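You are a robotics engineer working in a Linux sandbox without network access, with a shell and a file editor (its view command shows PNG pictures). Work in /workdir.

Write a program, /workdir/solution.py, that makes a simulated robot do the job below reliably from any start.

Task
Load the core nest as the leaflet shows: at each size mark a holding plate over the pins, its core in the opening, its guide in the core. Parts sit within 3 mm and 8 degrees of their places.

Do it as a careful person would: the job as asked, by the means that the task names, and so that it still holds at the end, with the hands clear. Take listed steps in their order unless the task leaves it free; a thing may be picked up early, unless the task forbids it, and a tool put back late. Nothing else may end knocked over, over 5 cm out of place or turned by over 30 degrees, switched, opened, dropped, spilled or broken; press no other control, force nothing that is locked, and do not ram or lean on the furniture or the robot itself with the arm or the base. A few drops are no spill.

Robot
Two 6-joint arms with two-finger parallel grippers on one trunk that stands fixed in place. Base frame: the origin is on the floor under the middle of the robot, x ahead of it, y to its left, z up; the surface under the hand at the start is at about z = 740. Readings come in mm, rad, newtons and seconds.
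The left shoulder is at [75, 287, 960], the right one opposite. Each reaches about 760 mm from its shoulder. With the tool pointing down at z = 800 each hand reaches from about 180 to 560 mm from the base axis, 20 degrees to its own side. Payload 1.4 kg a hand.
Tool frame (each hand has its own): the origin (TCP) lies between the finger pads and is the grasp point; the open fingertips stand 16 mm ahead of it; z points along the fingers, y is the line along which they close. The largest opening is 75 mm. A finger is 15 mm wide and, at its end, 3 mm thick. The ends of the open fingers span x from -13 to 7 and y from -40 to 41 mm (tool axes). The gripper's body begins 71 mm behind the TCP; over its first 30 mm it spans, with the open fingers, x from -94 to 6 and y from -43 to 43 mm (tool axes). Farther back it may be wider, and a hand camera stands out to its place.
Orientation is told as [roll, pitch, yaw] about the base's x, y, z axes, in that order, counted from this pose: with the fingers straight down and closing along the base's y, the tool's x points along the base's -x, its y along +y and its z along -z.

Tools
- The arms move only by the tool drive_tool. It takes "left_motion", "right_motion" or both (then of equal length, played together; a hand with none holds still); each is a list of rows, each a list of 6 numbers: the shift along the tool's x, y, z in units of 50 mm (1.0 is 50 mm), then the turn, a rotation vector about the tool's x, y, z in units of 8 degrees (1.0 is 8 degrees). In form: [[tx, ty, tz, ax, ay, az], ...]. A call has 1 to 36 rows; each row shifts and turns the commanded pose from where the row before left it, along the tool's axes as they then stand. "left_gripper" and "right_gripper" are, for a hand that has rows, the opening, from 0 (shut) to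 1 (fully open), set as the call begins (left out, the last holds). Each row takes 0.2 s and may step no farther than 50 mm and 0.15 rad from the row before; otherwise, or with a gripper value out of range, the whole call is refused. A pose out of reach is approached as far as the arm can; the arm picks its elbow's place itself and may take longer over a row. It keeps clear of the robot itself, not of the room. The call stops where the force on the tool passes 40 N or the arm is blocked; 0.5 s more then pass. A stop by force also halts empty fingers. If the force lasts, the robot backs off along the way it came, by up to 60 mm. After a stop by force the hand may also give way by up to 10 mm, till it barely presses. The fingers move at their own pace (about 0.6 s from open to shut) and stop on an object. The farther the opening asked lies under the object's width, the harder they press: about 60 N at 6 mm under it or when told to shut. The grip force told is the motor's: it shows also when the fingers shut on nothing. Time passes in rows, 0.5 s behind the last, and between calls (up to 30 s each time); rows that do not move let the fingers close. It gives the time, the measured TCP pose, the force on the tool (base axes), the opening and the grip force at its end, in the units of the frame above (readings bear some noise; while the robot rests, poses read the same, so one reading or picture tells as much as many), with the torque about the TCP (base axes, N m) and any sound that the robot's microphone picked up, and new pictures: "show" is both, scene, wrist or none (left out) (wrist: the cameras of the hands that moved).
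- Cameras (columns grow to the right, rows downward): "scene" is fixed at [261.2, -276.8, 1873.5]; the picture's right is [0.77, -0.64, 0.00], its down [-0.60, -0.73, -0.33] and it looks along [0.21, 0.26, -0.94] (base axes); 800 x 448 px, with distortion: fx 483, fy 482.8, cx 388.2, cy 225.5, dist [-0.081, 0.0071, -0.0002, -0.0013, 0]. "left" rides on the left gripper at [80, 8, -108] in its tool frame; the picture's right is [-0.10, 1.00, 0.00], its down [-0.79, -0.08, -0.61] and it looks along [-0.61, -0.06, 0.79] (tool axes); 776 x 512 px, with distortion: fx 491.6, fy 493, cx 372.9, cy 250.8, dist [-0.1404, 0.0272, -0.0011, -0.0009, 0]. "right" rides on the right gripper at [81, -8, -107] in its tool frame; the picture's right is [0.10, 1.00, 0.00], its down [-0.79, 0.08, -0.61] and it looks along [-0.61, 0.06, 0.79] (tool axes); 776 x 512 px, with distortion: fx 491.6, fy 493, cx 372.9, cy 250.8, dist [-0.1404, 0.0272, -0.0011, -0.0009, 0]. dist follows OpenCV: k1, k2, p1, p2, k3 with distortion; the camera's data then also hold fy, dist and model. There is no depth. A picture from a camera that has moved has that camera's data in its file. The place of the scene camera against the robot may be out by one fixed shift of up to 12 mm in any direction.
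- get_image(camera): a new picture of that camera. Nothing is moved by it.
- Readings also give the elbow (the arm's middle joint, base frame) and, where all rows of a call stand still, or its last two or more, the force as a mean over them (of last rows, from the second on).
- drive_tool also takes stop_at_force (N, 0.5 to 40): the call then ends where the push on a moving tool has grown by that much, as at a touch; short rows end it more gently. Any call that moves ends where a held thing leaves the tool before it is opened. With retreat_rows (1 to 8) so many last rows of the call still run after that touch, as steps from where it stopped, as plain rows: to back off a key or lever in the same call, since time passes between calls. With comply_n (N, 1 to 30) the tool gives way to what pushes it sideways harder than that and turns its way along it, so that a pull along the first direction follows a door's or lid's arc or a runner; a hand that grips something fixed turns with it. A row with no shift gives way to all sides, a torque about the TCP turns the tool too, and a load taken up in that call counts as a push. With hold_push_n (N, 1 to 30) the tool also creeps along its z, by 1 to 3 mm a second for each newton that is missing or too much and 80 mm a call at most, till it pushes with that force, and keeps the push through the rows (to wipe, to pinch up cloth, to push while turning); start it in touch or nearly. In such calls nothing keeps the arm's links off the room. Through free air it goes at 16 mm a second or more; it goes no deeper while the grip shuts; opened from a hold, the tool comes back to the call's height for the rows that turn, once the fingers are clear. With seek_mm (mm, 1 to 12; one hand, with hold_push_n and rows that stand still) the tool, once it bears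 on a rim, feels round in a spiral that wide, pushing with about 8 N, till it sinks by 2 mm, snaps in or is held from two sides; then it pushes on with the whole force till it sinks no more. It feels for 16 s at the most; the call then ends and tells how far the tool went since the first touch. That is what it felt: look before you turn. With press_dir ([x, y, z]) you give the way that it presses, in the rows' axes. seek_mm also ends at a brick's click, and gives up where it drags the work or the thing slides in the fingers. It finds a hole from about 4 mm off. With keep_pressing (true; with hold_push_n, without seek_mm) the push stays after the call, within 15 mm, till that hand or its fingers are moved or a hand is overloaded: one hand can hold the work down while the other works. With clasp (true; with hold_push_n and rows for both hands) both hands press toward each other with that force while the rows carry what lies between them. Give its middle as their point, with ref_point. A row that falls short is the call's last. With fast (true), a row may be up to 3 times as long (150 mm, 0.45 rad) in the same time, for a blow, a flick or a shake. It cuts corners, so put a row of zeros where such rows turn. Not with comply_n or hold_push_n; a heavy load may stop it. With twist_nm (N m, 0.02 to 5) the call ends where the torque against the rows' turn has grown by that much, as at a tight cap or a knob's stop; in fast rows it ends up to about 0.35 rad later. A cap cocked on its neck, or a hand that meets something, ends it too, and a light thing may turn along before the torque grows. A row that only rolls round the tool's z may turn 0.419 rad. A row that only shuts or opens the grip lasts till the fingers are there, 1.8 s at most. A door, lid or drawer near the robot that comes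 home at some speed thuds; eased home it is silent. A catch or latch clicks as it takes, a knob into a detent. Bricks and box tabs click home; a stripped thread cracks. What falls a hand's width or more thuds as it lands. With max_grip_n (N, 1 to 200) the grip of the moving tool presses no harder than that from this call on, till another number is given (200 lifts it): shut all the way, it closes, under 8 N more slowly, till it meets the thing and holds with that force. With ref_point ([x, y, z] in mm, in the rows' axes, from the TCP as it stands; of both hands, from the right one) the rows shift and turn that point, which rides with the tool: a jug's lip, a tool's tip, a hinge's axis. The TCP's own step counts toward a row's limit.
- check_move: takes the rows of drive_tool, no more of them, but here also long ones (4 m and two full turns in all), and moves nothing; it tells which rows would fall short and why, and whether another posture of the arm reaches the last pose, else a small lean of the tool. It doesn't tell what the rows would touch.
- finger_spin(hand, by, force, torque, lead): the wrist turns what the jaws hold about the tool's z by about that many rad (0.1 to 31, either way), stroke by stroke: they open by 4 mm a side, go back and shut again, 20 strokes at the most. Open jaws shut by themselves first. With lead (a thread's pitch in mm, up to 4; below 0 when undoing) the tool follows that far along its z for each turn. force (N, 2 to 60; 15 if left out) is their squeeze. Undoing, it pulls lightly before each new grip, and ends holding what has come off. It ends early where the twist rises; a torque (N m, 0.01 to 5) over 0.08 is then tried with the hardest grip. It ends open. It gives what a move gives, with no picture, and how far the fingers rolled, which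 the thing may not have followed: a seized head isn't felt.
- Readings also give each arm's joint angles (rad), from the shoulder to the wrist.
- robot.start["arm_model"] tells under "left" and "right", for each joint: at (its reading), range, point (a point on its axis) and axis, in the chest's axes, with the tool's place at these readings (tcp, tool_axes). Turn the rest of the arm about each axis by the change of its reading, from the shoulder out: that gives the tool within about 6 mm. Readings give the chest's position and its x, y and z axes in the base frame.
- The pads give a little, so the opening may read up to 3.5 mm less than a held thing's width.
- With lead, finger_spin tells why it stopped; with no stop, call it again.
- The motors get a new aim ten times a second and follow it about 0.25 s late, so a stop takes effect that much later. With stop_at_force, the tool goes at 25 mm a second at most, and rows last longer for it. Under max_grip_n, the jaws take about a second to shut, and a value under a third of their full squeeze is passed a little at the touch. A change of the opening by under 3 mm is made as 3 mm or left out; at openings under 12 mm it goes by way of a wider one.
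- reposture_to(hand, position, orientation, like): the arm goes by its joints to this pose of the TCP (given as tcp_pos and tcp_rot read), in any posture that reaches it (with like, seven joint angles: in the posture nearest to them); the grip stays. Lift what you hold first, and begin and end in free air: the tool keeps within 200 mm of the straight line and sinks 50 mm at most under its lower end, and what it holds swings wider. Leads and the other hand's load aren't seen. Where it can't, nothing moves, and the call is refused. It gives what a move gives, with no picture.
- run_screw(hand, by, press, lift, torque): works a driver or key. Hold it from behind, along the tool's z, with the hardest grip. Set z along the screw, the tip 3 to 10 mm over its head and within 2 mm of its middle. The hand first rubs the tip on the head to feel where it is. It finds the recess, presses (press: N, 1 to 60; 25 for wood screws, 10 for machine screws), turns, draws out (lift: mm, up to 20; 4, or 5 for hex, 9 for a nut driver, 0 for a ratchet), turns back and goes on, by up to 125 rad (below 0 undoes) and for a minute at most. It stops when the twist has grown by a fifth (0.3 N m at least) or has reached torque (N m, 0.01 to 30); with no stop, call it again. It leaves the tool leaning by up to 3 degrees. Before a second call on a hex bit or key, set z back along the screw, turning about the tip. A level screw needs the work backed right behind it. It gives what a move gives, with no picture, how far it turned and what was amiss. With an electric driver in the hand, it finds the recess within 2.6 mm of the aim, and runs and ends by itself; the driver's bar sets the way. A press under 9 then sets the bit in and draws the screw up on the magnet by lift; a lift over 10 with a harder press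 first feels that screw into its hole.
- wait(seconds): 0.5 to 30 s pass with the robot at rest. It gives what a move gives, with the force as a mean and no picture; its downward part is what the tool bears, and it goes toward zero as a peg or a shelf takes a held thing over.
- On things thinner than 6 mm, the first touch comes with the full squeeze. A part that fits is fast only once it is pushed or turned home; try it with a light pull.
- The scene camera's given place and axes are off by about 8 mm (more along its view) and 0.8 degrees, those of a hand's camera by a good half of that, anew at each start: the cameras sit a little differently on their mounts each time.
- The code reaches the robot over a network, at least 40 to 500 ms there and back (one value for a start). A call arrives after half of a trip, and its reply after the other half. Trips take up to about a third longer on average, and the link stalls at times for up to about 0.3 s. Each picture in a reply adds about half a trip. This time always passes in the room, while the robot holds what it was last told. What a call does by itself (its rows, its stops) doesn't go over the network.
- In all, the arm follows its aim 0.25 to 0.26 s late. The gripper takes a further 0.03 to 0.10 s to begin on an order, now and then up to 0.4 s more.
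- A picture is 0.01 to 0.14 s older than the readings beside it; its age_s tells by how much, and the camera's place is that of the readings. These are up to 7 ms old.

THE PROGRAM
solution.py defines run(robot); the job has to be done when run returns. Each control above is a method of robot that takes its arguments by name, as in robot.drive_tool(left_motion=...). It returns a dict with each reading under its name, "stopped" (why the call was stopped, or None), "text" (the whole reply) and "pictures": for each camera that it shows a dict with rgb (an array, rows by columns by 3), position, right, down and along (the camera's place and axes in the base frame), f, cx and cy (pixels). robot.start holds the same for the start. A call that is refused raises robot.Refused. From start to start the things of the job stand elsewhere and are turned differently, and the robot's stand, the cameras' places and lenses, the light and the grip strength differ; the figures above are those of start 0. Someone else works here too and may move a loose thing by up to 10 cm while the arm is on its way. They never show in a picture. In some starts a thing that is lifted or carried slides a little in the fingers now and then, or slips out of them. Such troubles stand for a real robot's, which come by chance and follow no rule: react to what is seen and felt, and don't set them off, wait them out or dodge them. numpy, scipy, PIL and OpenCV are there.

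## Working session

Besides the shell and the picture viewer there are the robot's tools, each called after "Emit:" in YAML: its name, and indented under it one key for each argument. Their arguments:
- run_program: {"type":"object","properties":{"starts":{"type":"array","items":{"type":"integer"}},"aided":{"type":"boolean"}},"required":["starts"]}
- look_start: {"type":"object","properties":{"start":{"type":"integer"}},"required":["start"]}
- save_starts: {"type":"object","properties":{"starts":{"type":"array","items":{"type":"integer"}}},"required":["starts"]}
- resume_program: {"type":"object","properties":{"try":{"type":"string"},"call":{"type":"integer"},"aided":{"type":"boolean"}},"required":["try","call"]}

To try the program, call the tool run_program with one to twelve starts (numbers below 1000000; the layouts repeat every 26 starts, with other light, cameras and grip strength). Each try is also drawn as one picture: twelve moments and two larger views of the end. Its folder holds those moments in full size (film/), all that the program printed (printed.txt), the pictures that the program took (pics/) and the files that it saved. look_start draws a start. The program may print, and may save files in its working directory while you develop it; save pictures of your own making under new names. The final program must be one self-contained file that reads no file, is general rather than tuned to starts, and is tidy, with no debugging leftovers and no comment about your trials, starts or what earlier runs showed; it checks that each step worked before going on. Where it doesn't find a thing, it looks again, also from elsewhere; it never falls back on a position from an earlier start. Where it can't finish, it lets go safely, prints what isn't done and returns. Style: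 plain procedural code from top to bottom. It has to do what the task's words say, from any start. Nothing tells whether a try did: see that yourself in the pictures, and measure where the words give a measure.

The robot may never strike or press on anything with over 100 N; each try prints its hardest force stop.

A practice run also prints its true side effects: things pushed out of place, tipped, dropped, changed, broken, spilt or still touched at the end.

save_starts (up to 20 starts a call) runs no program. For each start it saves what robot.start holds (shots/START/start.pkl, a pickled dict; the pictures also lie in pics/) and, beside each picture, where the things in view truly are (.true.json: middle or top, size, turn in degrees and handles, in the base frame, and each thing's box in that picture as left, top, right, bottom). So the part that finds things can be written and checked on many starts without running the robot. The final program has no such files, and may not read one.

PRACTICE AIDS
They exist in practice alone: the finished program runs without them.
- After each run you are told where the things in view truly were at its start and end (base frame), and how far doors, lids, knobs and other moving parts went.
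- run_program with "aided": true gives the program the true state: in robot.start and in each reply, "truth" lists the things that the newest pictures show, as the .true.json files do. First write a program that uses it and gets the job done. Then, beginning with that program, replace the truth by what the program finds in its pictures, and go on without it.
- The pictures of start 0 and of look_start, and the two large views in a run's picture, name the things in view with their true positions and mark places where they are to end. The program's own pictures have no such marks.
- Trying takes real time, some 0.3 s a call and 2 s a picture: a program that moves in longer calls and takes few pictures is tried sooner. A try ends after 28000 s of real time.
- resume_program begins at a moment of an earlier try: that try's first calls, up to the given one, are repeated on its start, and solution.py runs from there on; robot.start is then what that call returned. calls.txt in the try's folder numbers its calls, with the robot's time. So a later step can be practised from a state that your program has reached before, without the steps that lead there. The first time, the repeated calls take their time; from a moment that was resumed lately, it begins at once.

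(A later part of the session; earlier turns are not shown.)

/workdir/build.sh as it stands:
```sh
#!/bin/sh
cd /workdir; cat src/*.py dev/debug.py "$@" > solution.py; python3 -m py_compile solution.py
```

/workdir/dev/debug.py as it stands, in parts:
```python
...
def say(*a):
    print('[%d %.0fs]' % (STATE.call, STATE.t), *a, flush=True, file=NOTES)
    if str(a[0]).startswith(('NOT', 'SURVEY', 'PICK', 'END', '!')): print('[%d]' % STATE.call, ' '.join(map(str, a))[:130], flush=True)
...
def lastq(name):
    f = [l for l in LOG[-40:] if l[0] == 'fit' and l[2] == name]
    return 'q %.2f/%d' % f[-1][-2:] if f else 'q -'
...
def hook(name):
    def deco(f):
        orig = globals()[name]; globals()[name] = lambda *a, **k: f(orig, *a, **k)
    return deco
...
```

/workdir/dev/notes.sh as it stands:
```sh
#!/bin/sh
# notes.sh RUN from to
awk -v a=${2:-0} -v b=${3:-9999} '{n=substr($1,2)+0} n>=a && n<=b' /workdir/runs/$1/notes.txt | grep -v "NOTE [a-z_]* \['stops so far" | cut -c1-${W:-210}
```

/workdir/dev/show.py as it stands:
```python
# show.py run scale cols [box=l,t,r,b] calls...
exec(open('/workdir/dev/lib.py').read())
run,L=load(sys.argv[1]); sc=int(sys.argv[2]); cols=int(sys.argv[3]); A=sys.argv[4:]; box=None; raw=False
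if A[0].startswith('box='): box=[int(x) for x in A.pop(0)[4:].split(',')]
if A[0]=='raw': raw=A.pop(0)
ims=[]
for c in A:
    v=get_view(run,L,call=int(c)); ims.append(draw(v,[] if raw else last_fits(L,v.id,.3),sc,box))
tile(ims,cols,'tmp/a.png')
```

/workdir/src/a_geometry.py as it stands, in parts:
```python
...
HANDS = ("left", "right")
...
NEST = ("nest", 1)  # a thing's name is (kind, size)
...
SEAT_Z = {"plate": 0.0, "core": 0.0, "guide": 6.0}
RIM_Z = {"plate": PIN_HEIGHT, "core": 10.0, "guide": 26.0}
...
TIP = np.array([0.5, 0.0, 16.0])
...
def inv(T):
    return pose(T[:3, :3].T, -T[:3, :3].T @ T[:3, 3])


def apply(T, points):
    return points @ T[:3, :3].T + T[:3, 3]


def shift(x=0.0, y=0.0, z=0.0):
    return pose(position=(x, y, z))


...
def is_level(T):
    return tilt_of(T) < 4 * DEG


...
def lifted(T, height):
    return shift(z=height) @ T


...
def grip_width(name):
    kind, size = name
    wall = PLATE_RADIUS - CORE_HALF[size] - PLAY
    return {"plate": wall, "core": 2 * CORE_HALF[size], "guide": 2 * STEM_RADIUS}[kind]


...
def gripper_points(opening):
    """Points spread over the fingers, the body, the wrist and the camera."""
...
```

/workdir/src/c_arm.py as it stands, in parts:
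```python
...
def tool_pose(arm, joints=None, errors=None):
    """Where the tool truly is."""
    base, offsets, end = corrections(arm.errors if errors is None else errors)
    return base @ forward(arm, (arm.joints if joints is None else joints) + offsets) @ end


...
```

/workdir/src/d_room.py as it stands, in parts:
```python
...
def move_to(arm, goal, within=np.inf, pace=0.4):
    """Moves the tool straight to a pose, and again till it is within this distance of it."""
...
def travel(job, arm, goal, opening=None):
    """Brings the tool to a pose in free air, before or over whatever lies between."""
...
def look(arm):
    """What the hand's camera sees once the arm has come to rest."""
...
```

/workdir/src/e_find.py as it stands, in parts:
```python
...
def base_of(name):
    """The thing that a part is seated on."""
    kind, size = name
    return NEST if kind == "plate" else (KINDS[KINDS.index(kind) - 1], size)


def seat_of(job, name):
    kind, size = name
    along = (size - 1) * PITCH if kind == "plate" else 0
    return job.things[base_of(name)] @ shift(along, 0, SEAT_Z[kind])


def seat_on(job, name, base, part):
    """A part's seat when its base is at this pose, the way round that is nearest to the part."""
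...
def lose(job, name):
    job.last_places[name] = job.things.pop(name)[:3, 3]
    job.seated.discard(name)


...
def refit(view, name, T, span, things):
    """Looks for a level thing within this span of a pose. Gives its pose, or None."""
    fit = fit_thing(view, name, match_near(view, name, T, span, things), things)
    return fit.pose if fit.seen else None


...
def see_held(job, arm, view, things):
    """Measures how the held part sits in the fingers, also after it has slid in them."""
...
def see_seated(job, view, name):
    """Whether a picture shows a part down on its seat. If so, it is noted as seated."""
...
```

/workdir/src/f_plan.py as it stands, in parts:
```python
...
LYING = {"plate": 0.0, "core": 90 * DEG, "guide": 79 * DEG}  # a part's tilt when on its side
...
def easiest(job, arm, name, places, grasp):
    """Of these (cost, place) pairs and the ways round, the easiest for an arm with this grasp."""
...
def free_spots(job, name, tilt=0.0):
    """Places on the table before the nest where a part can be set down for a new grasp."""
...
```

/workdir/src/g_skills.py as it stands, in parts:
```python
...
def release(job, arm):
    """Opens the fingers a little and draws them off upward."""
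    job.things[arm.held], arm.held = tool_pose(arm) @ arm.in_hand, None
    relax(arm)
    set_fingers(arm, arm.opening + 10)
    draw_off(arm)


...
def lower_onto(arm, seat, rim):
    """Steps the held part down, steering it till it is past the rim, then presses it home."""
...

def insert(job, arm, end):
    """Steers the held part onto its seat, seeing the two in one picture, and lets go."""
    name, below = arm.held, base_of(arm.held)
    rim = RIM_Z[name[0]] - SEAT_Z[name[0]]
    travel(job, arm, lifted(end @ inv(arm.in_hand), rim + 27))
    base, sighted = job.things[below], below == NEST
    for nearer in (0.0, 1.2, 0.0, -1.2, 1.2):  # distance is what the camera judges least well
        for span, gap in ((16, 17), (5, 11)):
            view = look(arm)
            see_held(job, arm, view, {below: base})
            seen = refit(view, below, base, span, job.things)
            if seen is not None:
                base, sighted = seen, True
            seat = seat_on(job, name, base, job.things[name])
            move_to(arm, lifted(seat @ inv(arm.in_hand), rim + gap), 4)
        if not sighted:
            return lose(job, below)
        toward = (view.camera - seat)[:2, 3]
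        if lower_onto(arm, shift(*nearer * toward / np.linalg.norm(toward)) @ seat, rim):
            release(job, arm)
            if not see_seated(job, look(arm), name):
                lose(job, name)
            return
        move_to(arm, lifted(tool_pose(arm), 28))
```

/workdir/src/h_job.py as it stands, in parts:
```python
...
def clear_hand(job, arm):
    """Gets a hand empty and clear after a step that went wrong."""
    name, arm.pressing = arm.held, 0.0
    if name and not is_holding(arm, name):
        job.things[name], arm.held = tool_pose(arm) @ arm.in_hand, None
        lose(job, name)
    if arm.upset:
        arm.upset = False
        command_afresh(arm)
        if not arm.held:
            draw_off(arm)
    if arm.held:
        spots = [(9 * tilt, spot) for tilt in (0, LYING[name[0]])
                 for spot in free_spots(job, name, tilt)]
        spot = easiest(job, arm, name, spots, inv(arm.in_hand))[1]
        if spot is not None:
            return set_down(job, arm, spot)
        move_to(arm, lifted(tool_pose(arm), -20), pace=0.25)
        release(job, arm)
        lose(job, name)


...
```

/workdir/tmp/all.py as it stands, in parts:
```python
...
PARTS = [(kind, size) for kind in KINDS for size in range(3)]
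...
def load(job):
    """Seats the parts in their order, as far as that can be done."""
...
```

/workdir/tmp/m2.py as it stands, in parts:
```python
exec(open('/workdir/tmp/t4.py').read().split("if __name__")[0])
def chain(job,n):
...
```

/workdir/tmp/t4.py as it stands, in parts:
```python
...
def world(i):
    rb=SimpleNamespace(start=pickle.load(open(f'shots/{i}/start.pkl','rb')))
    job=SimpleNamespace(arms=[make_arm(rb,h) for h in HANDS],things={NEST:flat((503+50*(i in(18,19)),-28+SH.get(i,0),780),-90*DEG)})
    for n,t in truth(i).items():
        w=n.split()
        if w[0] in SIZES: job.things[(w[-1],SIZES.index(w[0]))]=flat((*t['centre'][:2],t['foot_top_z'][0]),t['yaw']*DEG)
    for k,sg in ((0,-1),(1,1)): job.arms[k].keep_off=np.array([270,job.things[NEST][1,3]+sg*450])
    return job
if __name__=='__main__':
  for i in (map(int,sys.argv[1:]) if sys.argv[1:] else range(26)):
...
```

```bash
cd /workdir && cat > tmp/ns.py <<'E'
exec(open('/workdir/tmp/t4.py').read().split("if __name__")[0])
import collections
C=collections.Counter()
for r in sorted(glob.glob('runs/03[35]_*')):
    run,L=load(r); i=int(r.split('start')[1])%26
    V={l[1]:l for l in L if l[0]=='view'}
    last={}
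    for l in L:
        if l[0]=='fit' and l[2]!=NEST and len(l[4])==1 and base_of(l[2]) in l[4] and l[8]>.6: last[l[2]]=l
    out=[]
    for name,l in last.items():
        job=world(i); _,_,c,hand,pic,tool,mount,op=V[l[1]]; arm=job.arms[HANDS.index(hand)]
        for n in PARTS[:PARTS.index(name)]: job.things[n]=seat_of(job,n)
        job.things[name]=seat_of(job,name)
        in_hand=inv(tool)@l[7]; grasp=inv(in_hand)
        spots=[(9*t,s) for t in (0,LYING[name[0]]) for s in free_spots(job,name,t)]
        T=easiest(job,arm,name,spots,grasp)[1]
        p=gripper_points(grip_width(name)+12); m=0.1*(TIP[2]-p[:,2]); z=(apply(grasp,p)[:,2]-m).min()
        out.append('%s%d:%s(%.1f)'%(name[0][0],name[1],'-' if T is None else 'ok' if is_level(T) else 'LY',z)); C[name[0],T is not None]+=1
    print(r[5:],*out,flush=True)
print(C)
E
OMP_NUM_THREADS=1 timeout 550 python3 tmp/ns.py
```

```text
033_start233 p0:ok(0.8) p1:ok(1.0) p2:ok(1.4) c0:ok(14.4) c1:ok(13.3) c2:ok(13.4) g0:ok(31.1) g1:ok(25.2) g2:ok(25.4)
033_start240 p0:ok(0.9) p1:ok(6.0) p2:ok(2.2) c0:ok(13.8) c1:ok(14.3) c2:ok(13.2) g1:ok(24.5) g2:ok(24.9)
033_start241 p0:ok(0.7) p1:ok(0.9) p2:ok(0.9) c0:ok(13.2) c1:ok(14.7) c2:ok(14.0) g0:ok(24.2) g1:ok(25.1) g2:ok(25.4)
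033_start242 p0:ok(0.7) p1:ok(0.9) p2:ok(1.1) c0:ok(14.3) c1:ok(14.6) c2:ok(13.4) g0:ok(28.9) g1:ok(26.6) g2:ok(24.3)
033_start243 p0:ok(0.6) p1:ok(1.6) p2:ok(0.7) c0:ok(14.0) c1:ok(13.2) c2:ok(14.0) g0:ok(25.2) g1:ok(25.6) g2:ok(24.3)
033_start244 p0:ok(3.2) p1:ok(5.3) p2:ok(1.2) c0:ok(14.1) c1:ok(15.1) c2:ok(14.0) g0:ok(26.0) g1:ok(24.3) g2:ok(26.7)
033_start245 p0:ok(0.8) p1:ok(1.4) p2:ok(1.3) c0:ok(15.3) c1:ok(14.2) c2:ok(14.8) g0:ok(25.7) g1:ok(24.2) g2:ok(24.8)
033_start246 p0:ok(1.2) p1:ok(1.1) p2:ok(0.9) c0:ok(14.3) c1:ok(13.2) c2:ok(14.7) g0:ok(24.6) g1:ok(24.4) g2:ok(24.5)
033_start247 p0:-(0.5) p1:ok(0.7) p2:ok(0.8) c0:ok(14.5) c1:ok(13.8) c2:ok(13.7) g0:ok(25.4) g1:ok(25.3) g2:ok(24.4)
033_start248 p0:ok(0.8) p1:ok(5.8) p2:ok(0.9) c0:ok(14.3) c1:ok(14.8) c2:ok(13.4) g0:ok(25.9) g1:ok(25.7) g2:ok(24.6)
033_start249 p0:ok(0.9) p1:ok(1.1) p2:ok(0.9) c0:ok(13.5) c1:ok(14.8) c2:ok(14.5) g0:ok(26.0) g1:ok(26.0) g2:ok(24.8)
033_start250 p0:ok(0.9) p1:ok(0.9) p2:ok(0.9) c0:ok(14.5) c1:ok(14.2) c2:ok(14.9) g0:ok(29.2) g1:ok(25.4) g2:ok(26.3)
035_start252 p0:ok(2.7) p1:ok(0.8) p2:ok(0.9) c0:ok(15.4) c1:ok(21.0) c2:ok(13.9) g0:ok(26.4) g1:ok(28.1)
035_start259 p0:ok(0.6) p1:ok(5.5) p2:ok(0.7) c0:ok(14.6) c1:ok(13.7) c2:ok(24.0) g0:ok(29.6) g1:ok(25.3) g2:ok(25.9)
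Counter({('core', True): 42, ('plate', True): 41, ('guide', True): 40, ('plate', False): 1})
```

```bash
cd /workdir && python3 - <<'E'
p='src/g_skills.py'; s=open(p).read()
old=s[s.index('def insert(job, arm, end):'):]
new='''def see_base(job, arm, base, span, rises):
    """Measures the held part and its base in one picture, rising while the part hides the base."""
    below = base_of(arm.held)
    for rise in (0, *rises):
        if rise:
            move_to(arm, lifted(tool_pose(arm), rise))
        view = look(arm)
        see_held(job, arm, view, {below: base})
        seen = refit(view, below, base, span, job.things)
        if seen is not None:
            return seen
    return None


def insert(job, arm, end):
    """Steers the held part onto its seat, seeing the two in one picture, and lets go."""
    name, below = arm.held, base_of(arm.held)
    rim = RIM_Z[name[0]] - SEAT_Z[name[0]]
    travel(job, arm, lifted(end @ inv(arm.in_hand), rim + 27))
    base, sighted = job.things[below], below == NEST
    for nearer in (0.0, 1.2, 0.0, -1.2, 1.2):  # distance is what the camera judges least well
        for span, rises, gap in ((16, (35, 55), 17), (5, (), 11)):
            seen = see_base(job, arm, base, span, rises)
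            if seen is not None:
                base, sighted = seen, True
            seat = seat_on(job, name, base, job.things[name])
            move_to(arm, lifted(seat @ inv(arm.in_hand), rim + gap), 4)
        if not sighted:
            return lose(job, below)
        toward = (tool_pose(arm) @ arm.mount - seat)[:2, 3]
        if lower_onto(arm, shift(*nearer * toward / np.linalg.norm(toward)) @ seat, rim):
            release(job, arm)
            if not see_seated(job, look(arm), name):
                lose(job, name)
            return
        move_to(arm, lifted(tool_pose(arm), 28))
'''
open(p,'w').write(s.replace(old,new))
p='src/h_job.py'; s=open(p).read()
old='''        spot = easiest(job, arm, name, spots, inv(arm.in_hand))[1]
'''
new='''        grasp = lifted(inv(arm.in_hand), 3)  # the fingertips may come down as far as the table
        spot = easiest(job, arm, name, spots, grasp)[1]
'''
assert old in s
open(p,'w').write(s.replace(old,new))
E
cat >> dev/debug.py <<'E'
@hook('see_base')
def _(orig, job, arm, base, span, rises):
    n = STATE.view; r = orig(job, arm, base, span, rises); below = base_of(arm.held)
    if STATE.view - n > 1: say('! rose', STATE.view - n - 1, arm.held, lastq(below), r is not None and (r - job.things[below])[:3, 3])
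    return r
E
./build.sh; cat src/*.py | awk 'length>100'
```

```text
(no output)
```

Emit:
run_program:
  starts: [252,246,221,244,220,226]

```text
start 252: the program ran to its end; ended at 1217 s after 760 calls; force stops 0; side effects: none; picture: runs/036_start252/film.png
truly, at the start (base frame, mm): small bore holding plate middle [514.0, 333.0, 773.0], turned -78.0 degrees; small square core middle [649.0, -259.0, 753.0], turned 100.0 degrees; small bore guide middle [393.0, -391.0, 762.0], turned 126.0 degrees; medium bore holding plate middle [535.0, 467.0, 773.0], turned -110.0 degrees; medium square core middle [450.0, -231.0, 753.0], turned 1.0 degrees; medium bore guide middle [343.0, -282.0, 762.0], turned -83.0 degrees; large bore holding plate middle [625.0, 388.0, 773.0], turned -84.0 degrees; large square core middle [727.0, -372.0, 753.0], turned -123.0 degrees; large bore guide middle [542.0, -312.0, 762.0], turned 127.0 degrees; coil keeper middle [555.0, -615.0, 749.0], turned -90.0 degrees; blue coil middle [555.0, -715.0, 750.0], turned 16.0 degrees
truly, at the end (base frame, mm): small bore holding plate middle [552.0, 149.0, 787.0], turned -90.0 degrees; small square core middle [552.0, 150.0, 795.0], turned -180.0 degrees; small bore guide middle [552.0, 150.0, 810.0], turned -164.0 degrees; medium bore holding plate middle [552.0, 25.0, 787.0], turned -90.0 degrees; medium square core middle [552.0, 25.0, 795.0], turned 0.0 degrees; medium bore guide middle [553.0, 25.0, 810.0], turned -102.0 degrees; large bore holding plate middle [552.0, -100.0, 787.0], turned -90.0 degrees; large square core middle [553.0, -100.0, 795.0], turned -90.0 degrees; large bore guide middle [553.0, -100.0, 810.0], turned 152.0 degrees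; coil keeper middle [555.0, -615.0, 749.0], turned -90.0 degrees; blue coil middle [555.0, -715.0, 750.0], turned 16.0 degrees; red coil middle [655.0, -620.0, 750.0], turned 16.0 degrees
[110] ! rose 1 ('plate', 0) q 0.92/39 [-4.2  0.4  0.5]
[176] NOT LOWERED 20 q 0.72/134 q 0.77/101 base [0.4 1.  1.4] end [ 0.3 -0.3 17.9] F [0.9, -1.3, 2.8]
[204] NOT LOWERED 20 q 0.19/119 q 0.65/110 base [-1.2  1.4  0.4] end [ 1.4  0.1 20.3] F [3.0, -3.3, 1.9]
[231] NOT LOWERED 20 q 0.18/132 q 0.54/101 base [0.3 2.1 0.4] end [ 0.9 -0.4 19.8] F [2.7, -3.0, 2.1]
[258] NOT LOWERED 20 q 0.21/141 q 0.68/108 base [1.4 1.5 0.6] end [ 0.6 -0.7 20. ] F [3.0, -1.5, 3.3]
[287] NOT LOWERED 20 q 0.22/138 q 0.70/104 base [-1.2  2.2  0.5] end [ 1.3 -0.8 22.9] F [9.6, -5.9, -2.9]
[292] NOTE drive_tool ['stopped in row 22 (left hand): the held thing left the tool; the commanded pose is now the measured one']
[292] ! mishap left ('plate', 1) 0.0 stopped in row 22 (left hand): the held thing left the tool; the commanded pose is now the measured
[467] NOT LOWERED 20 q 0.74/114 q 0.77/86 base [-1.4  2.9  1. ] end [ 2.3 -0.8  7.9] F [4.0, -2.6, 1.2]
[760] END cpu 37

start 246: the program ran to its end; ended at 1251 s after 596 calls; force stops 0; side effects: none; picture: runs/036_start246/film.png
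truly, at the start (base frame, mm): small bore holding plate middle [464.0, 483.0, 773.0], turned -78.0 degrees; small square core middle [492.0, -98.0, 753.0], turned 52.0 degrees; small bore guide middle [392.0, -179.0, 762.0], turned 38.0 degrees; medium bore holding plate middle [486.0, 611.0, 773.0], turned -92.0 degrees; medium square core middle [585.0, -98.0, 753.0], turned -93.0 degrees; medium bore guide middle [291.0, 98.0, 762.0], turned -100.0 degrees; large bore holding plate middle [585.0, 517.0, 773.0], turned -60.0 degrees; large square core middle [695.0, -195.0, 753.0], turned 20.0 degrees; large bore guide middle [544.0, -197.0, 762.0], turned 165.0 degrees; coil keeper middle [505.0, -465.0, 749.0], turned -90.0 degrees; blue coil middle [505.0, -565.0, 750.0], turned 16.0 degrees; red coil middle [490.0, -650.0, 750.0], turned -30.0 degrees; red coil middle [605.0, -470.0, 750.0], turned 16.0 degrees; yellow coil middle [585.0, -635.0, 750.0], turned -30.0 degrees
truly, at the end (base frame, mm): small bore holding plate middle [502.0, 300.0, 787.0], turned -90.0 degrees; small square core middle [503.0, 300.0, 795.0], turned 180.0 degrees; small bore guide middle [503.0, 301.0, 810.0], turned 125.0 degrees; medium bore holding plate middle [502.0, 174.0, 787.0], turned -90.0 degrees; medium square core middle [503.0, 175.0, 795.0], turned 89.0 degrees; medium bore guide middle [503.0, 175.0, 810.0], turned 4.0 degrees; large bore holding plate middle [502.0, 49.0, 787.0], turned 90.0 degrees; large square core middle [502.0, 50.0, 795.0], turned -180.0 degrees; large bore guide middle [502.0, 50.0, 810.0], turned -3.0 degrees; coil keeper middle [505.0, -465.0, 749.0], turned -90.0 degrees; blue coil middle [505.0, -565.0, 750.0], turned 16.0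 degrees; red coil middle [605.0, -470.0, 750.0], turned 16.0 degrees
[91] ! rose 1 ('plate', 0) q 0.89/27 [-2.5 -2.5  1.1]
[276] NOT SEEN ('core', 1) 20 q 0.00/132
[276] PICK FAILED 63.7
[596] END cpu 26

start 221: the program ran to its end; ended at 818 s after 539 calls; force stops 0; side effects: none; picture: runs/036_start221/film.png
truly, at the start (base frame, mm): small bore holding plate middle [464.0, 333.0, 773.0], turned -78.0 degrees; small square core middle [536.0, -427.0, 753.0], turned 76.0 degrees; small bore guide middle [461.0, -348.0, 762.0], turned -175.0 degrees; medium bore holding plate middle [497.0, 475.0, 773.0], turned -101.0 degrees; medium square core middle [541.0, -240.0, 753.0], turned -93.0 degrees; medium bore guide middle [421.0, -242.0, 762.0], turned -126.0 degrees; large bore holding plate middle [569.0, 381.0, 773.0], turned -64.0 degrees; large square core middle [642.0, -257.0, 753.0], turned 130.0 degrees; large bore guide middle [337.0, -201.0, 762.0], turned 104.0 degrees; coil keeper middle [505.0, -615.0, 749.0], turned -90.0 degrees; blue coil middle [505.0, -715.0, 750.0], turned 16.0 degrees; red coil middle [605.0, -620.0, 750.0], turned 16.0 degrees; leaflet middle [718.0, 47.0, 873.0], turned -90.0 degrees
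truly, at the end (base frame, mm): small bore holding plate middle [502.0, 150.0, 787.0], turned -90.0 degrees; small square core middle [502.0, 151.0, 795.0], turned -90.0 degrees; small bore guide middle [502.0, 150.0, 810.0], turned -75.0 degrees; medium bore holding plate middle [502.0, 24.0, 787.0], turned -90.0 degrees; medium square core middle [502.0, 24.0, 795.0], turned -90.0 degrees; medium bore guide middle [501.0, 24.0, 810.0], turned -100.0 degrees; large bore holding plate middle [502.0, -100.0, 787.0], turned -90.0 degrees; large square core middle [502.0, -101.0, 795.0], turned 0.0 degrees; large bore guide middle [502.0, -101.0, 810.0], turned 9.0 degrees; coil keeper middle [505.0, -615.0, 749.0], turned -90.0 degrees; blue coil middle [505.0, -715.0, 750.0], turned 16.0 degrees; red coil middle [605.0, -620.0, 750.0], turned 16.0 degrees; yellow coil middle [595.0, -700.0, 750.0], turned 39.0 degrees
[314] NOT LOWERED 20 q 0.89/136 q 0.84/89 base [-1.5  0.5  4.2] end [1.6 0.7 8.1] F [2.9, 2.3, 2.6]
[539] END cpu 25

start 244: the program ran to its end; ended at 1015 s after 630 calls; force stops 0; side effects: none; picture: runs/036_start244/film.png
truly, at the start (base frame, mm): small bore holding plate middle [431.0, 342.0, 773.0], turned -92.0 degrees; small square core middle [442.0, -341.0, 753.0], turned -1.0 degrees; small bore guide middle [333.0, -417.0, 762.0], turned -25.0 degrees; medium bore holding plate middle [461.0, 524.0, 773.0], turned -124.0 degrees; medium square core middle [564.0, -240.0, 753.0], turned -130.0 degrees; medium bore guide middle [456.0, -226.0, 762.0], turned 172.0 degrees; large bore holding plate middle [606.0, 471.0, 773.0], turned -58.0 degrees; large square core middle [665.0, -256.0, 753.0], turned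 171.0 degrees; large bore guide middle [339.0, -246.0, 762.0], turned 162.0 degrees; coil keeper middle [505.0, -565.0, 749.0], turned -90.0 degrees; blue coil middle [505.0, -665.0, 750.0], turned 16.0 degrees; red coil middle [605.0, -570.0, 750.0], turned 16.0 degrees; red coil middle [490.0, -750.0, 750.0], turned -30.0 degrees; yellow coil middle [595.0, -650.0, 750.0], turned 39.0 degrees
truly, at the end (base frame, mm): small bore holding plate middle [502.0, 200.0, 787.0], turned -90.0 degrees; small square core middle [503.0, 201.0, 795.0], turned 0.0 degrees; small bore guide middle [502.0, 201.0, 810.0], turned -147.0 degrees; medium bore holding plate middle [502.0, 75.0, 787.0], turned 90.0 degrees; medium square core middle [503.0, 75.0, 795.0], turned 0.0 degrees; medium bore guide middle [503.0, 75.0, 810.0], turned 20.0 degrees; large bore holding plate middle [502.0, -50.0, 787.0], turned -90.0 degrees; large square core middle [503.0, -51.0, 795.0], turned 180.0 degrees; large bore guide middle [502.0, -51.0, 810.0], turned -64.0 degrees; coil keeper middle [505.0, -565.0, 749.0], turned -90.0 degrees; blue coil middle [505.0, -665.0, 750.0], turned 16.0 degrees; red coil middle [605.0, -570.0, 750.0], turned 16.0 degrees
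[93] ! rose 2 ('plate', 0) q 0.38/89 False
[117] NOT LOWERED 20 q 0.87/119 q 0.00/23 base [-0.  0.  0.] end [ 1.3 -0.3 14. ] F [0.5, 0.1, 5.9]
[150] NOTE drive_tool ['stopped in row 8 (left hand): the held thing left the tool; the commanded pose is now the measured one']
[150] ! mishap left ('plate', 1) 0.0 stopped in row 8 (left hand): the held thing left the tool; the commanded pose is now the measured 
[630] END cpu 30

start 220: the program ran to its end; ended at 975 s after 609 calls; force stops 0; side effects: none; picture: runs/036_start220/film.png
truly, at the start (base frame, mm): small bore holding plate middle [464.0, 483.0, 773.0], turned -78.0 degrees; small square core middle [492.0, -98.0, 753.0], turned 52.0 degrees; small bore guide middle [392.0, -179.0, 762.0], turned 38.0 degrees; medium bore holding plate middle [486.0, 611.0, 773.0], turned -92.0 degrees; medium square core middle [585.0, -98.0, 753.0], turned -93.0 degrees; medium bore guide middle [291.0, 98.0, 762.0], turned -100.0 degrees; large bore holding plate middle [585.0, 517.0, 773.0], turned -60.0 degrees; large square core middle [695.0, -195.0, 753.0], turned 20.0 degrees; large bore guide middle [544.0, -197.0, 762.0], turned 165.0 degrees; coil keeper middle [505.0, -465.0, 749.0], turned -90.0 degrees; blue coil middle [505.0, -565.0, 750.0], turned 16.0 degrees; red coil middle [490.0, -650.0, 750.0], turned -30.0 degrees; red coil middle [605.0, -470.0, 750.0], turned 16.0 degrees; yellow coil middle [595.0, -550.0, 750.0], turned 39.0 degrees; yellow coil middle [585.0, -635.0, 750.0], turned -30.0 degrees
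truly, at the end (base frame, mm): small bore holding plate middle [502.0, 299.0, 787.0], turned -90.0 degrees; small square core middle [503.0, 299.0, 795.0], turned -90.0 degrees; small bore guide middle [503.0, 299.0, 810.0], turned 122.0 degrees; medium bore holding plate middle [502.0, 174.0, 787.0], turned -90.0 degrees; medium square core middle [502.0, 175.0, 795.0], turned -90.0 degrees; medium bore guide middle [503.0, 175.0, 810.0], turned 3.0 degrees; large bore holding plate middle [502.0, 50.0, 787.0], turned 90.0 degrees; large square core middle [502.0, 49.0, 795.0], turned 180.0 degrees; large bore guide middle [502.0, 49.0, 810.0], turned 177.0 degrees; coil keeper middle [505.0, -465.0, 749.0], turned -90.0 degrees; blue coil middle [505.0, -565.0, 750.0], turned 16.0 degrees; red coil middle [605.0, -470.0, 750.0], turned 16.0 degrees
[244] NOTE drive_tool ['stopped in row 6 (left hand): the held thing left the tool; the commanded pose is now the measured one']
[244] ! mishap left ('core', 0) 0.0 stopped in row 6 (left hand): the held thing left the tool; the commanded pose is now the measured o
[609] END cpu 28

start 226: the program ran to its end; ended at 1033 s after 678 calls; force stops 0; side effects: none; picture: runs/036_start226/film.png
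truly, at the start (base frame, mm): small bore holding plate middle [514.0, 333.0, 773.0], turned -78.0 degrees; small square core middle [649.0, -259.0, 753.0], turned 100.0 degrees; small bore guide middle [393.0, -391.0, 762.0], turned 126.0 degrees; medium bore holding plate middle [535.0, 467.0, 773.0], turned -110.0 degrees; medium square core middle [450.0, -231.0, 753.0], turned 1.0 degrees; medium bore guide middle [343.0, -282.0, 762.0], turned -83.0 degrees; large bore holding plate middle [625.0, 388.0, 773.0], turned -84.0 degrees; large square core middle [727.0, -372.0, 753.0], turned -123.0 degrees; large bore guide middle [542.0, -312.0, 762.0], turned 127.0 degrees; coil keeper middle [555.0, -615.0, 749.0], turned -90.0 degrees; blue coil middle [555.0, -715.0, 750.0], turned 16.0 degrees
truly, at the end (base frame, mm): small bore holding plate middle [552.0, 149.0, 787.0], turned -90.0 degrees; small square core middle [552.0, 149.0, 795.0], turned 180.0 degrees; small bore guide middle [552.0, 150.0, 810.0], turned -14.0 degrees; medium bore holding plate middle [552.0, 25.0, 787.0], turned -90.0 degrees; medium square core middle [553.0, 25.0, 795.0], turned 0.0 degrees; medium bore guide middle [553.0, 25.0, 810.0], turned -101.0 degrees; large bore holding plate middle [552.0, -100.0, 787.0], turned -90.0 degrees; large square core middle [553.0, -100.0, 795.0], turned -90.0 degrees; large bore guide middle [553.0, -100.0, 810.0], turned 154.0 degrees; coil keeper middle [555.0, -615.0, 749.0], turned -90.0 degrees; blue coil middle [555.0, -715.0, 750.0], turned 16.0 degrees; red coil middle [655.0, -620.0, 750.0], turned 16.0 degrees
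[166] NOT LOWERED 20 q 0.71/136 q 0.85/142 base [ 0.1 -0.5  2.2] end [ 1.1 -0.5 16.8] F [3.4, -2.2, -0.4]
[203] NOTE drive_tool ['stopped in row 15 (left hand): the held thing left the tool; the commanded pose is now the measured one']
[203] ! mishap left ('plate', 2) 0.0 stopped in row 15 (left hand): the held thing left the tool; the commanded pose is now the measured
[285] NOTE drive_tool ['stopped in row 10 (right hand): the held thing left the tool; the commanded pose is now the measured one']
[285] ! mishap right ('core', 0) 0.0 stopped in row 10 (right hand): the held thing left the tool; the commanded pose is now the measure
[342] NOTE drive_tool ['stopped in row 1 (left hand): the held thing left the tool; the commanded pose is now the measured one']
[342] ! mishap left ('core', 0) 0.0 stopped in row 1 (left hand): the held thing left the tool; the commanded pose is now the measured o
[487] NOT LOWERED 20 q 0.75/121 q 0.74/104 base [ 0.8 -2.   4. ] end [1.3 0.3 7.1] F [4.3, 2.7, -0.5]
[610] NOT LOWERED 20 q 0.63/101 q 0.97/91 base [-0.6  0.3  3.6] end [ 0.8  0.4 15. ] F [-1.1, -0.4, 9.4]
[678] END cpu 38
```

```bash
cd /workdir && W=250 dev/notes.sh 036_start252 135 330; W=200 dev/notes.sh 036_start244 75 140; python3 - <<'E'
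import pickle
for r,a,b in(('036_start252',145,300),('036_start244',80,125)):
    L=pickle.load(open(f'/workdir/runs/{r}/log.pkl','rb')); print([l[2] for l in L if l[0]=='view' and a<l[2]<b])
E
```

```text
[136 246s] SEATED ('plate', 0) [0.4 0.2 0.8] tilt 0.1 q 0.86/137 q 0.95/55
[136 246s] PLAN ('plate', 1) ('left', 24, True, array([555.1,  12.9])) 0.1s
[140 257s] waited 2
[149 270s]   picked 26.0 [-0.1  0.8  0.2] [-0.4  0.3 -0.2] q 0.90/134
[176 303s] NOT LOWERED 20 q 0.72/134 q 0.77/101 base [0.4 1.  1.4] end [ 0.3 -0.3 17.9] F [0.9, -1.3, 2.8]
[176 303s]      path 0.7,-0.1,9 0.3,0.2,5 0.4,0.6,4 -0.2,-0.1,4 0.2,0.5,3 0.1,0.2,3 0.2,0.4,3 0.1,0.2,3 0.2,0.3,3 0.4,-0.0,3 0.4,-0.1,3 0.4,-0.1,3 0.4,-0.1,3 0.5,-0.2,3 0.6,0.3,3 0.5,0.0,3 0.4,-0.1,3 0.4,0.0,3 0.4,0.0,3 0.3,-0.3,3
[179 306s] HELD NOT SEEN q 0.17/121
[183 311s] waited 2
[183 311s] HELD NOT SEEN q 0.19/119
[204 333s] NOT LOWERED 20 q 0.19/119 q 0.65/110 base [-1.2  1.4  0.4] end [ 1.4  0.1 20.3] F [3.0, -3.3, 1.9]
[204 333s]      path 2.2,-0.6,6 2.1,-0.6,6 1.7,-1.2,5 1.9,-0.8,5 2.3,0.2,5 1.7,-0.9,5 0.8,-1.4,5 1.6,-0.6,5 1.7,-0.5,5 1.4,-0.8,5 1.3,-0.8,5 1.5,-0.5,5 1.6,-0.1,6 0.8,-1.5,5 1.3,-0.3,5 1.1,-0.4,5 1.2,-0.4,5 1.0,-0.7,5 1.4,-0.1,5 1.4,0.1,5
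[207 337s] HELD NOT SEEN q 0.12/129
[210 342s] HELD NOT SEEN q 0.18/132
[231 363s] NOT LOWERED 20 q 0.18/132 q 0.54/101 base [0.3 2.1 0.4] end [ 0.9 -0.4 19.8] F [2.7, -3.0, 2.1]
[231 363s]      path 2.0,0.0,7 1.4,-0.9,5 1.9,-0.3,5 1.6,-0.5,5 0.7,-1.2,5 1.1,-0.5,5 1.3,0.2,5 1.2,-0.3,5 1.3,-0.0,4 1.2,0.0,5 1.1,-0.1,5 1.1,-0.1,5 1.1,-0.4,5 1.3,0.1,4 0.8,-0.5,4 1.3,-0.0,5 1.2,0.1,4 1.0,-0.5,5 0.9,-0.5,5 0.9,-0.4,5
[234 367s] HELD NOT SEEN q 0.23/127
[237 371s] HELD NOT SEEN q 0.21/141
[258 393s] NOT LOWERED 20 q 0.21/141 q 0.68/108 base [1.4 1.5 0.6] end [ 0.6 -0.7 20. ] F [3.0, -1.5, 3.3]
[258 393s]      path 1.0,-0.5,10 0.6,-0.9,7 1.4,-0.6,6 1.4,-0.5,6 1.2,-0.6,5 1.2,-0.4,5 1.1,-0.6,5 1.0,-0.5,5 1.0,-0.5,5 0.8,-0.7,5 1.2,-0.0,5 0.9,-0.9,5 1.0,0.1,5 0.4,-0.7,5 1.2,0.4,5 1.0,-0.0,5 0.8,-0.4,5 0.7,-0.4,5 0.7,-0.4,5 0.6,-0.7,5
[263 399s] waited 3
[263 399s] HELD NOT SEEN q 0.06/36
[266 403s] HELD NOT SEEN q 0.22/138
[287 425s] NOT LOWERED 20 q 0.22/138 q 0.70/104 base [-1.2  2.2  0.5] end [ 1.3 -0.8 22.9] F [9.6, -5.9, -2.9]
[287 425s]      path 4.5,-2.4,12 4.2,-1.2,6 4.2,-1.0,6 4.0,-0.7,6 3.5,-1.2,7 3.4,-1.2,7 3.0,-1.1,7 2.9,-1.1,7 2.8,-0.7,6 2.3,-1.3,7 2.4,-0.9,7 2.2,-1.0,7 2.5,-1.0,7 2.4,-0.8,7 2.0,-1.1,7 2.4,-0.6,7 1.8,-0.5,7 1.8,-0.5,7 1.8,-0.1,8 1.3,-0.8,8
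[291 434s] HELD SHIFTED [6.5 0.9 7.7] [-3.7 10.6  3.7] q 0.83/144
[292 439s] NOTE drive_tool ['stopped in row 22 (left hand): the held thing left the tool; the commanded pose is now the measured one']
[292 439s] ! mishap left ('plate', 1) 0.0 stopped in row 22 (left hand): the held thing left the tool; the commanded pose is now the measured one [451.2 102.5 773.5]
[292 439s] lost ('plate', 1) [435.9  64.9 749.6] yaw -124.5 tilt 1.8
[298 450s] not at seat ('plate', 1) [7.2 7.4 0.1] tilt 0.4 q 0.12/41 q 0.86/138
[298 450s]   candidate ('plate', 1) [420.5  63.3 741.1] yaw -131.6 tilt 0.5 q 0.96/160
[301 455s] spotted ('plate', 1) [420.7  63.6 740.9] yaw -131.4 tilt 0.3 q 0.97/151
[301 455s] PLAN ('plate', 1) ('left', 24, True, array([555.1,  12.9])) 0.2s
[313 474s]   picked 26.0 [-0.   0.4  0.6] [ 0.  -0.2  0.2] q 0.82/135
[317 483s] waited 2
[84 156s]   picked 30.1 [ 0.   0.2 -4.6] [ 1.4 -0.5 -0.5] q 0.94/119
[93 169s] ! rose 2 ('plate', 0) q 0.38/89 False
[117 193s] NOT LOWERED 20 q 0.87/119 q 0.00/23 base [-0.  0.  0.] end [ 1.3 -0.3 14. ] F [0.5, 0.1, 5.9]
[117 193s]      path -1.0,0.4,5 0.1,-0.0,2 0.3,-1.0,0 1.2,-0.5,0 1.4,-0.3,0 1.4,-0.1,-0 1.3,-0.7,0 1.3,-0.4,-0 1.0,-1.0,-1 1.3,-0.7,-1 1.2,-0.5,-1 1.1,-1.1,-1 1.2,-0.6,-1 1.2,-0.6,-1 1.2,-1.4,-1 1.2,-
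[124 201s] waited 2
[134 211s]   lowered 9 q 0.85/117 q 0.00/24 base [-4.2  0.1  0.2] end [-0.1 -0.7 -0.7] F [-0.3, 0.9, 1.8]
[134 211s]      path 1.0,0.7,6 1.1,0.0,5 0.0,0.4,3 0.5,0.5,1 -0.2,-0.2,-1 -0.0,0.2,-2 -0.5,-0.4,-5 -0.2,-0.3,-10 -0.1,-0.7,-16
[140 219s] SEATED ('plate', 0) [-0.1  0.1  1.1] tilt 0.1 q 0.84/142 q 0.89/56
[140 219s] PLAN ('plate', 1) ('left', 4, True, array([507.9,  67.3])) 0.0s
[149, 152, 155, 179, 183, 207, 210, 234, 237, 263, 266, 291, 298]
[84, 87, 90, 93, 96, 120, 124]
```

```bash
cd /workdir && OMP_NUM_THREADS=1 python3 dev/show.py 036_start252 1 2 155 179 266 291 && cp tmp/a.png tmp/b.png && OMP_NUM_THREADS=1 python3 dev/show.py 036_start244 1 2 87 90 93 120; python3 - <<'E'
import pickle,numpy as np
np.set_printoptions(precision=1, suppress=True)
L=pickle.load(open('/workdir/runs/036_start244/log.pkl','rb')); V={l[1]:l[2] for l in L if l[0]=='view'}
for l in L:
    if l[0]=='fit' and 85<V[l[1]]<125: print(V[l[1]],l[2],l[3][:3,3],l[7][:3,3],'%.2f'%l[8],l[9])
E
```

```text
87 ('plate', 0) [510.8 192.1 822.8] [510.8 192.1 822.8] 0.84 119
87 ('nest', 1) [507.9  67.3 782. ] [507.9  67.3 782. ] 0.00 23
90 ('plate', 0) [510.9 191.9 855.1] [510.9 191.8 855.2] 0.71 119
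90 ('nest', 1) [507.9  67.3 782. ] [514.4  68.  779.8] 0.21 43
93 ('plate', 0) [510.8 192.5 907.5] [510.8 192.5 907.5] 0.71 119
93 ('nest', 1) [503.9  67.3 782. ] [504.4  68.1 780.7] 0.38 89
96 ('plate', 0) [513.  191.2 813.4] [512.9 191.3 813.4] 0.87 119
96 ('nest', 1) [507.9  67.3 782. ] [507.9  67.3 782. ] 0.00 23
120 ('plate', 0) [511.5 195.4 819.9] [511.5 196.  820.2] 0.87 117
120 ('nest', 1) [507.9  67.3 782. ] [504.5  68.5 781.2] 1.00 27
124 ('plate', 0) [507.4 195.1 811.5] [507.5 195.1 811.5] 0.85 117
124 ('nest', 1) [504.5  68.5 781.2] [504.5  68.5 781.2] 0.00 24
```

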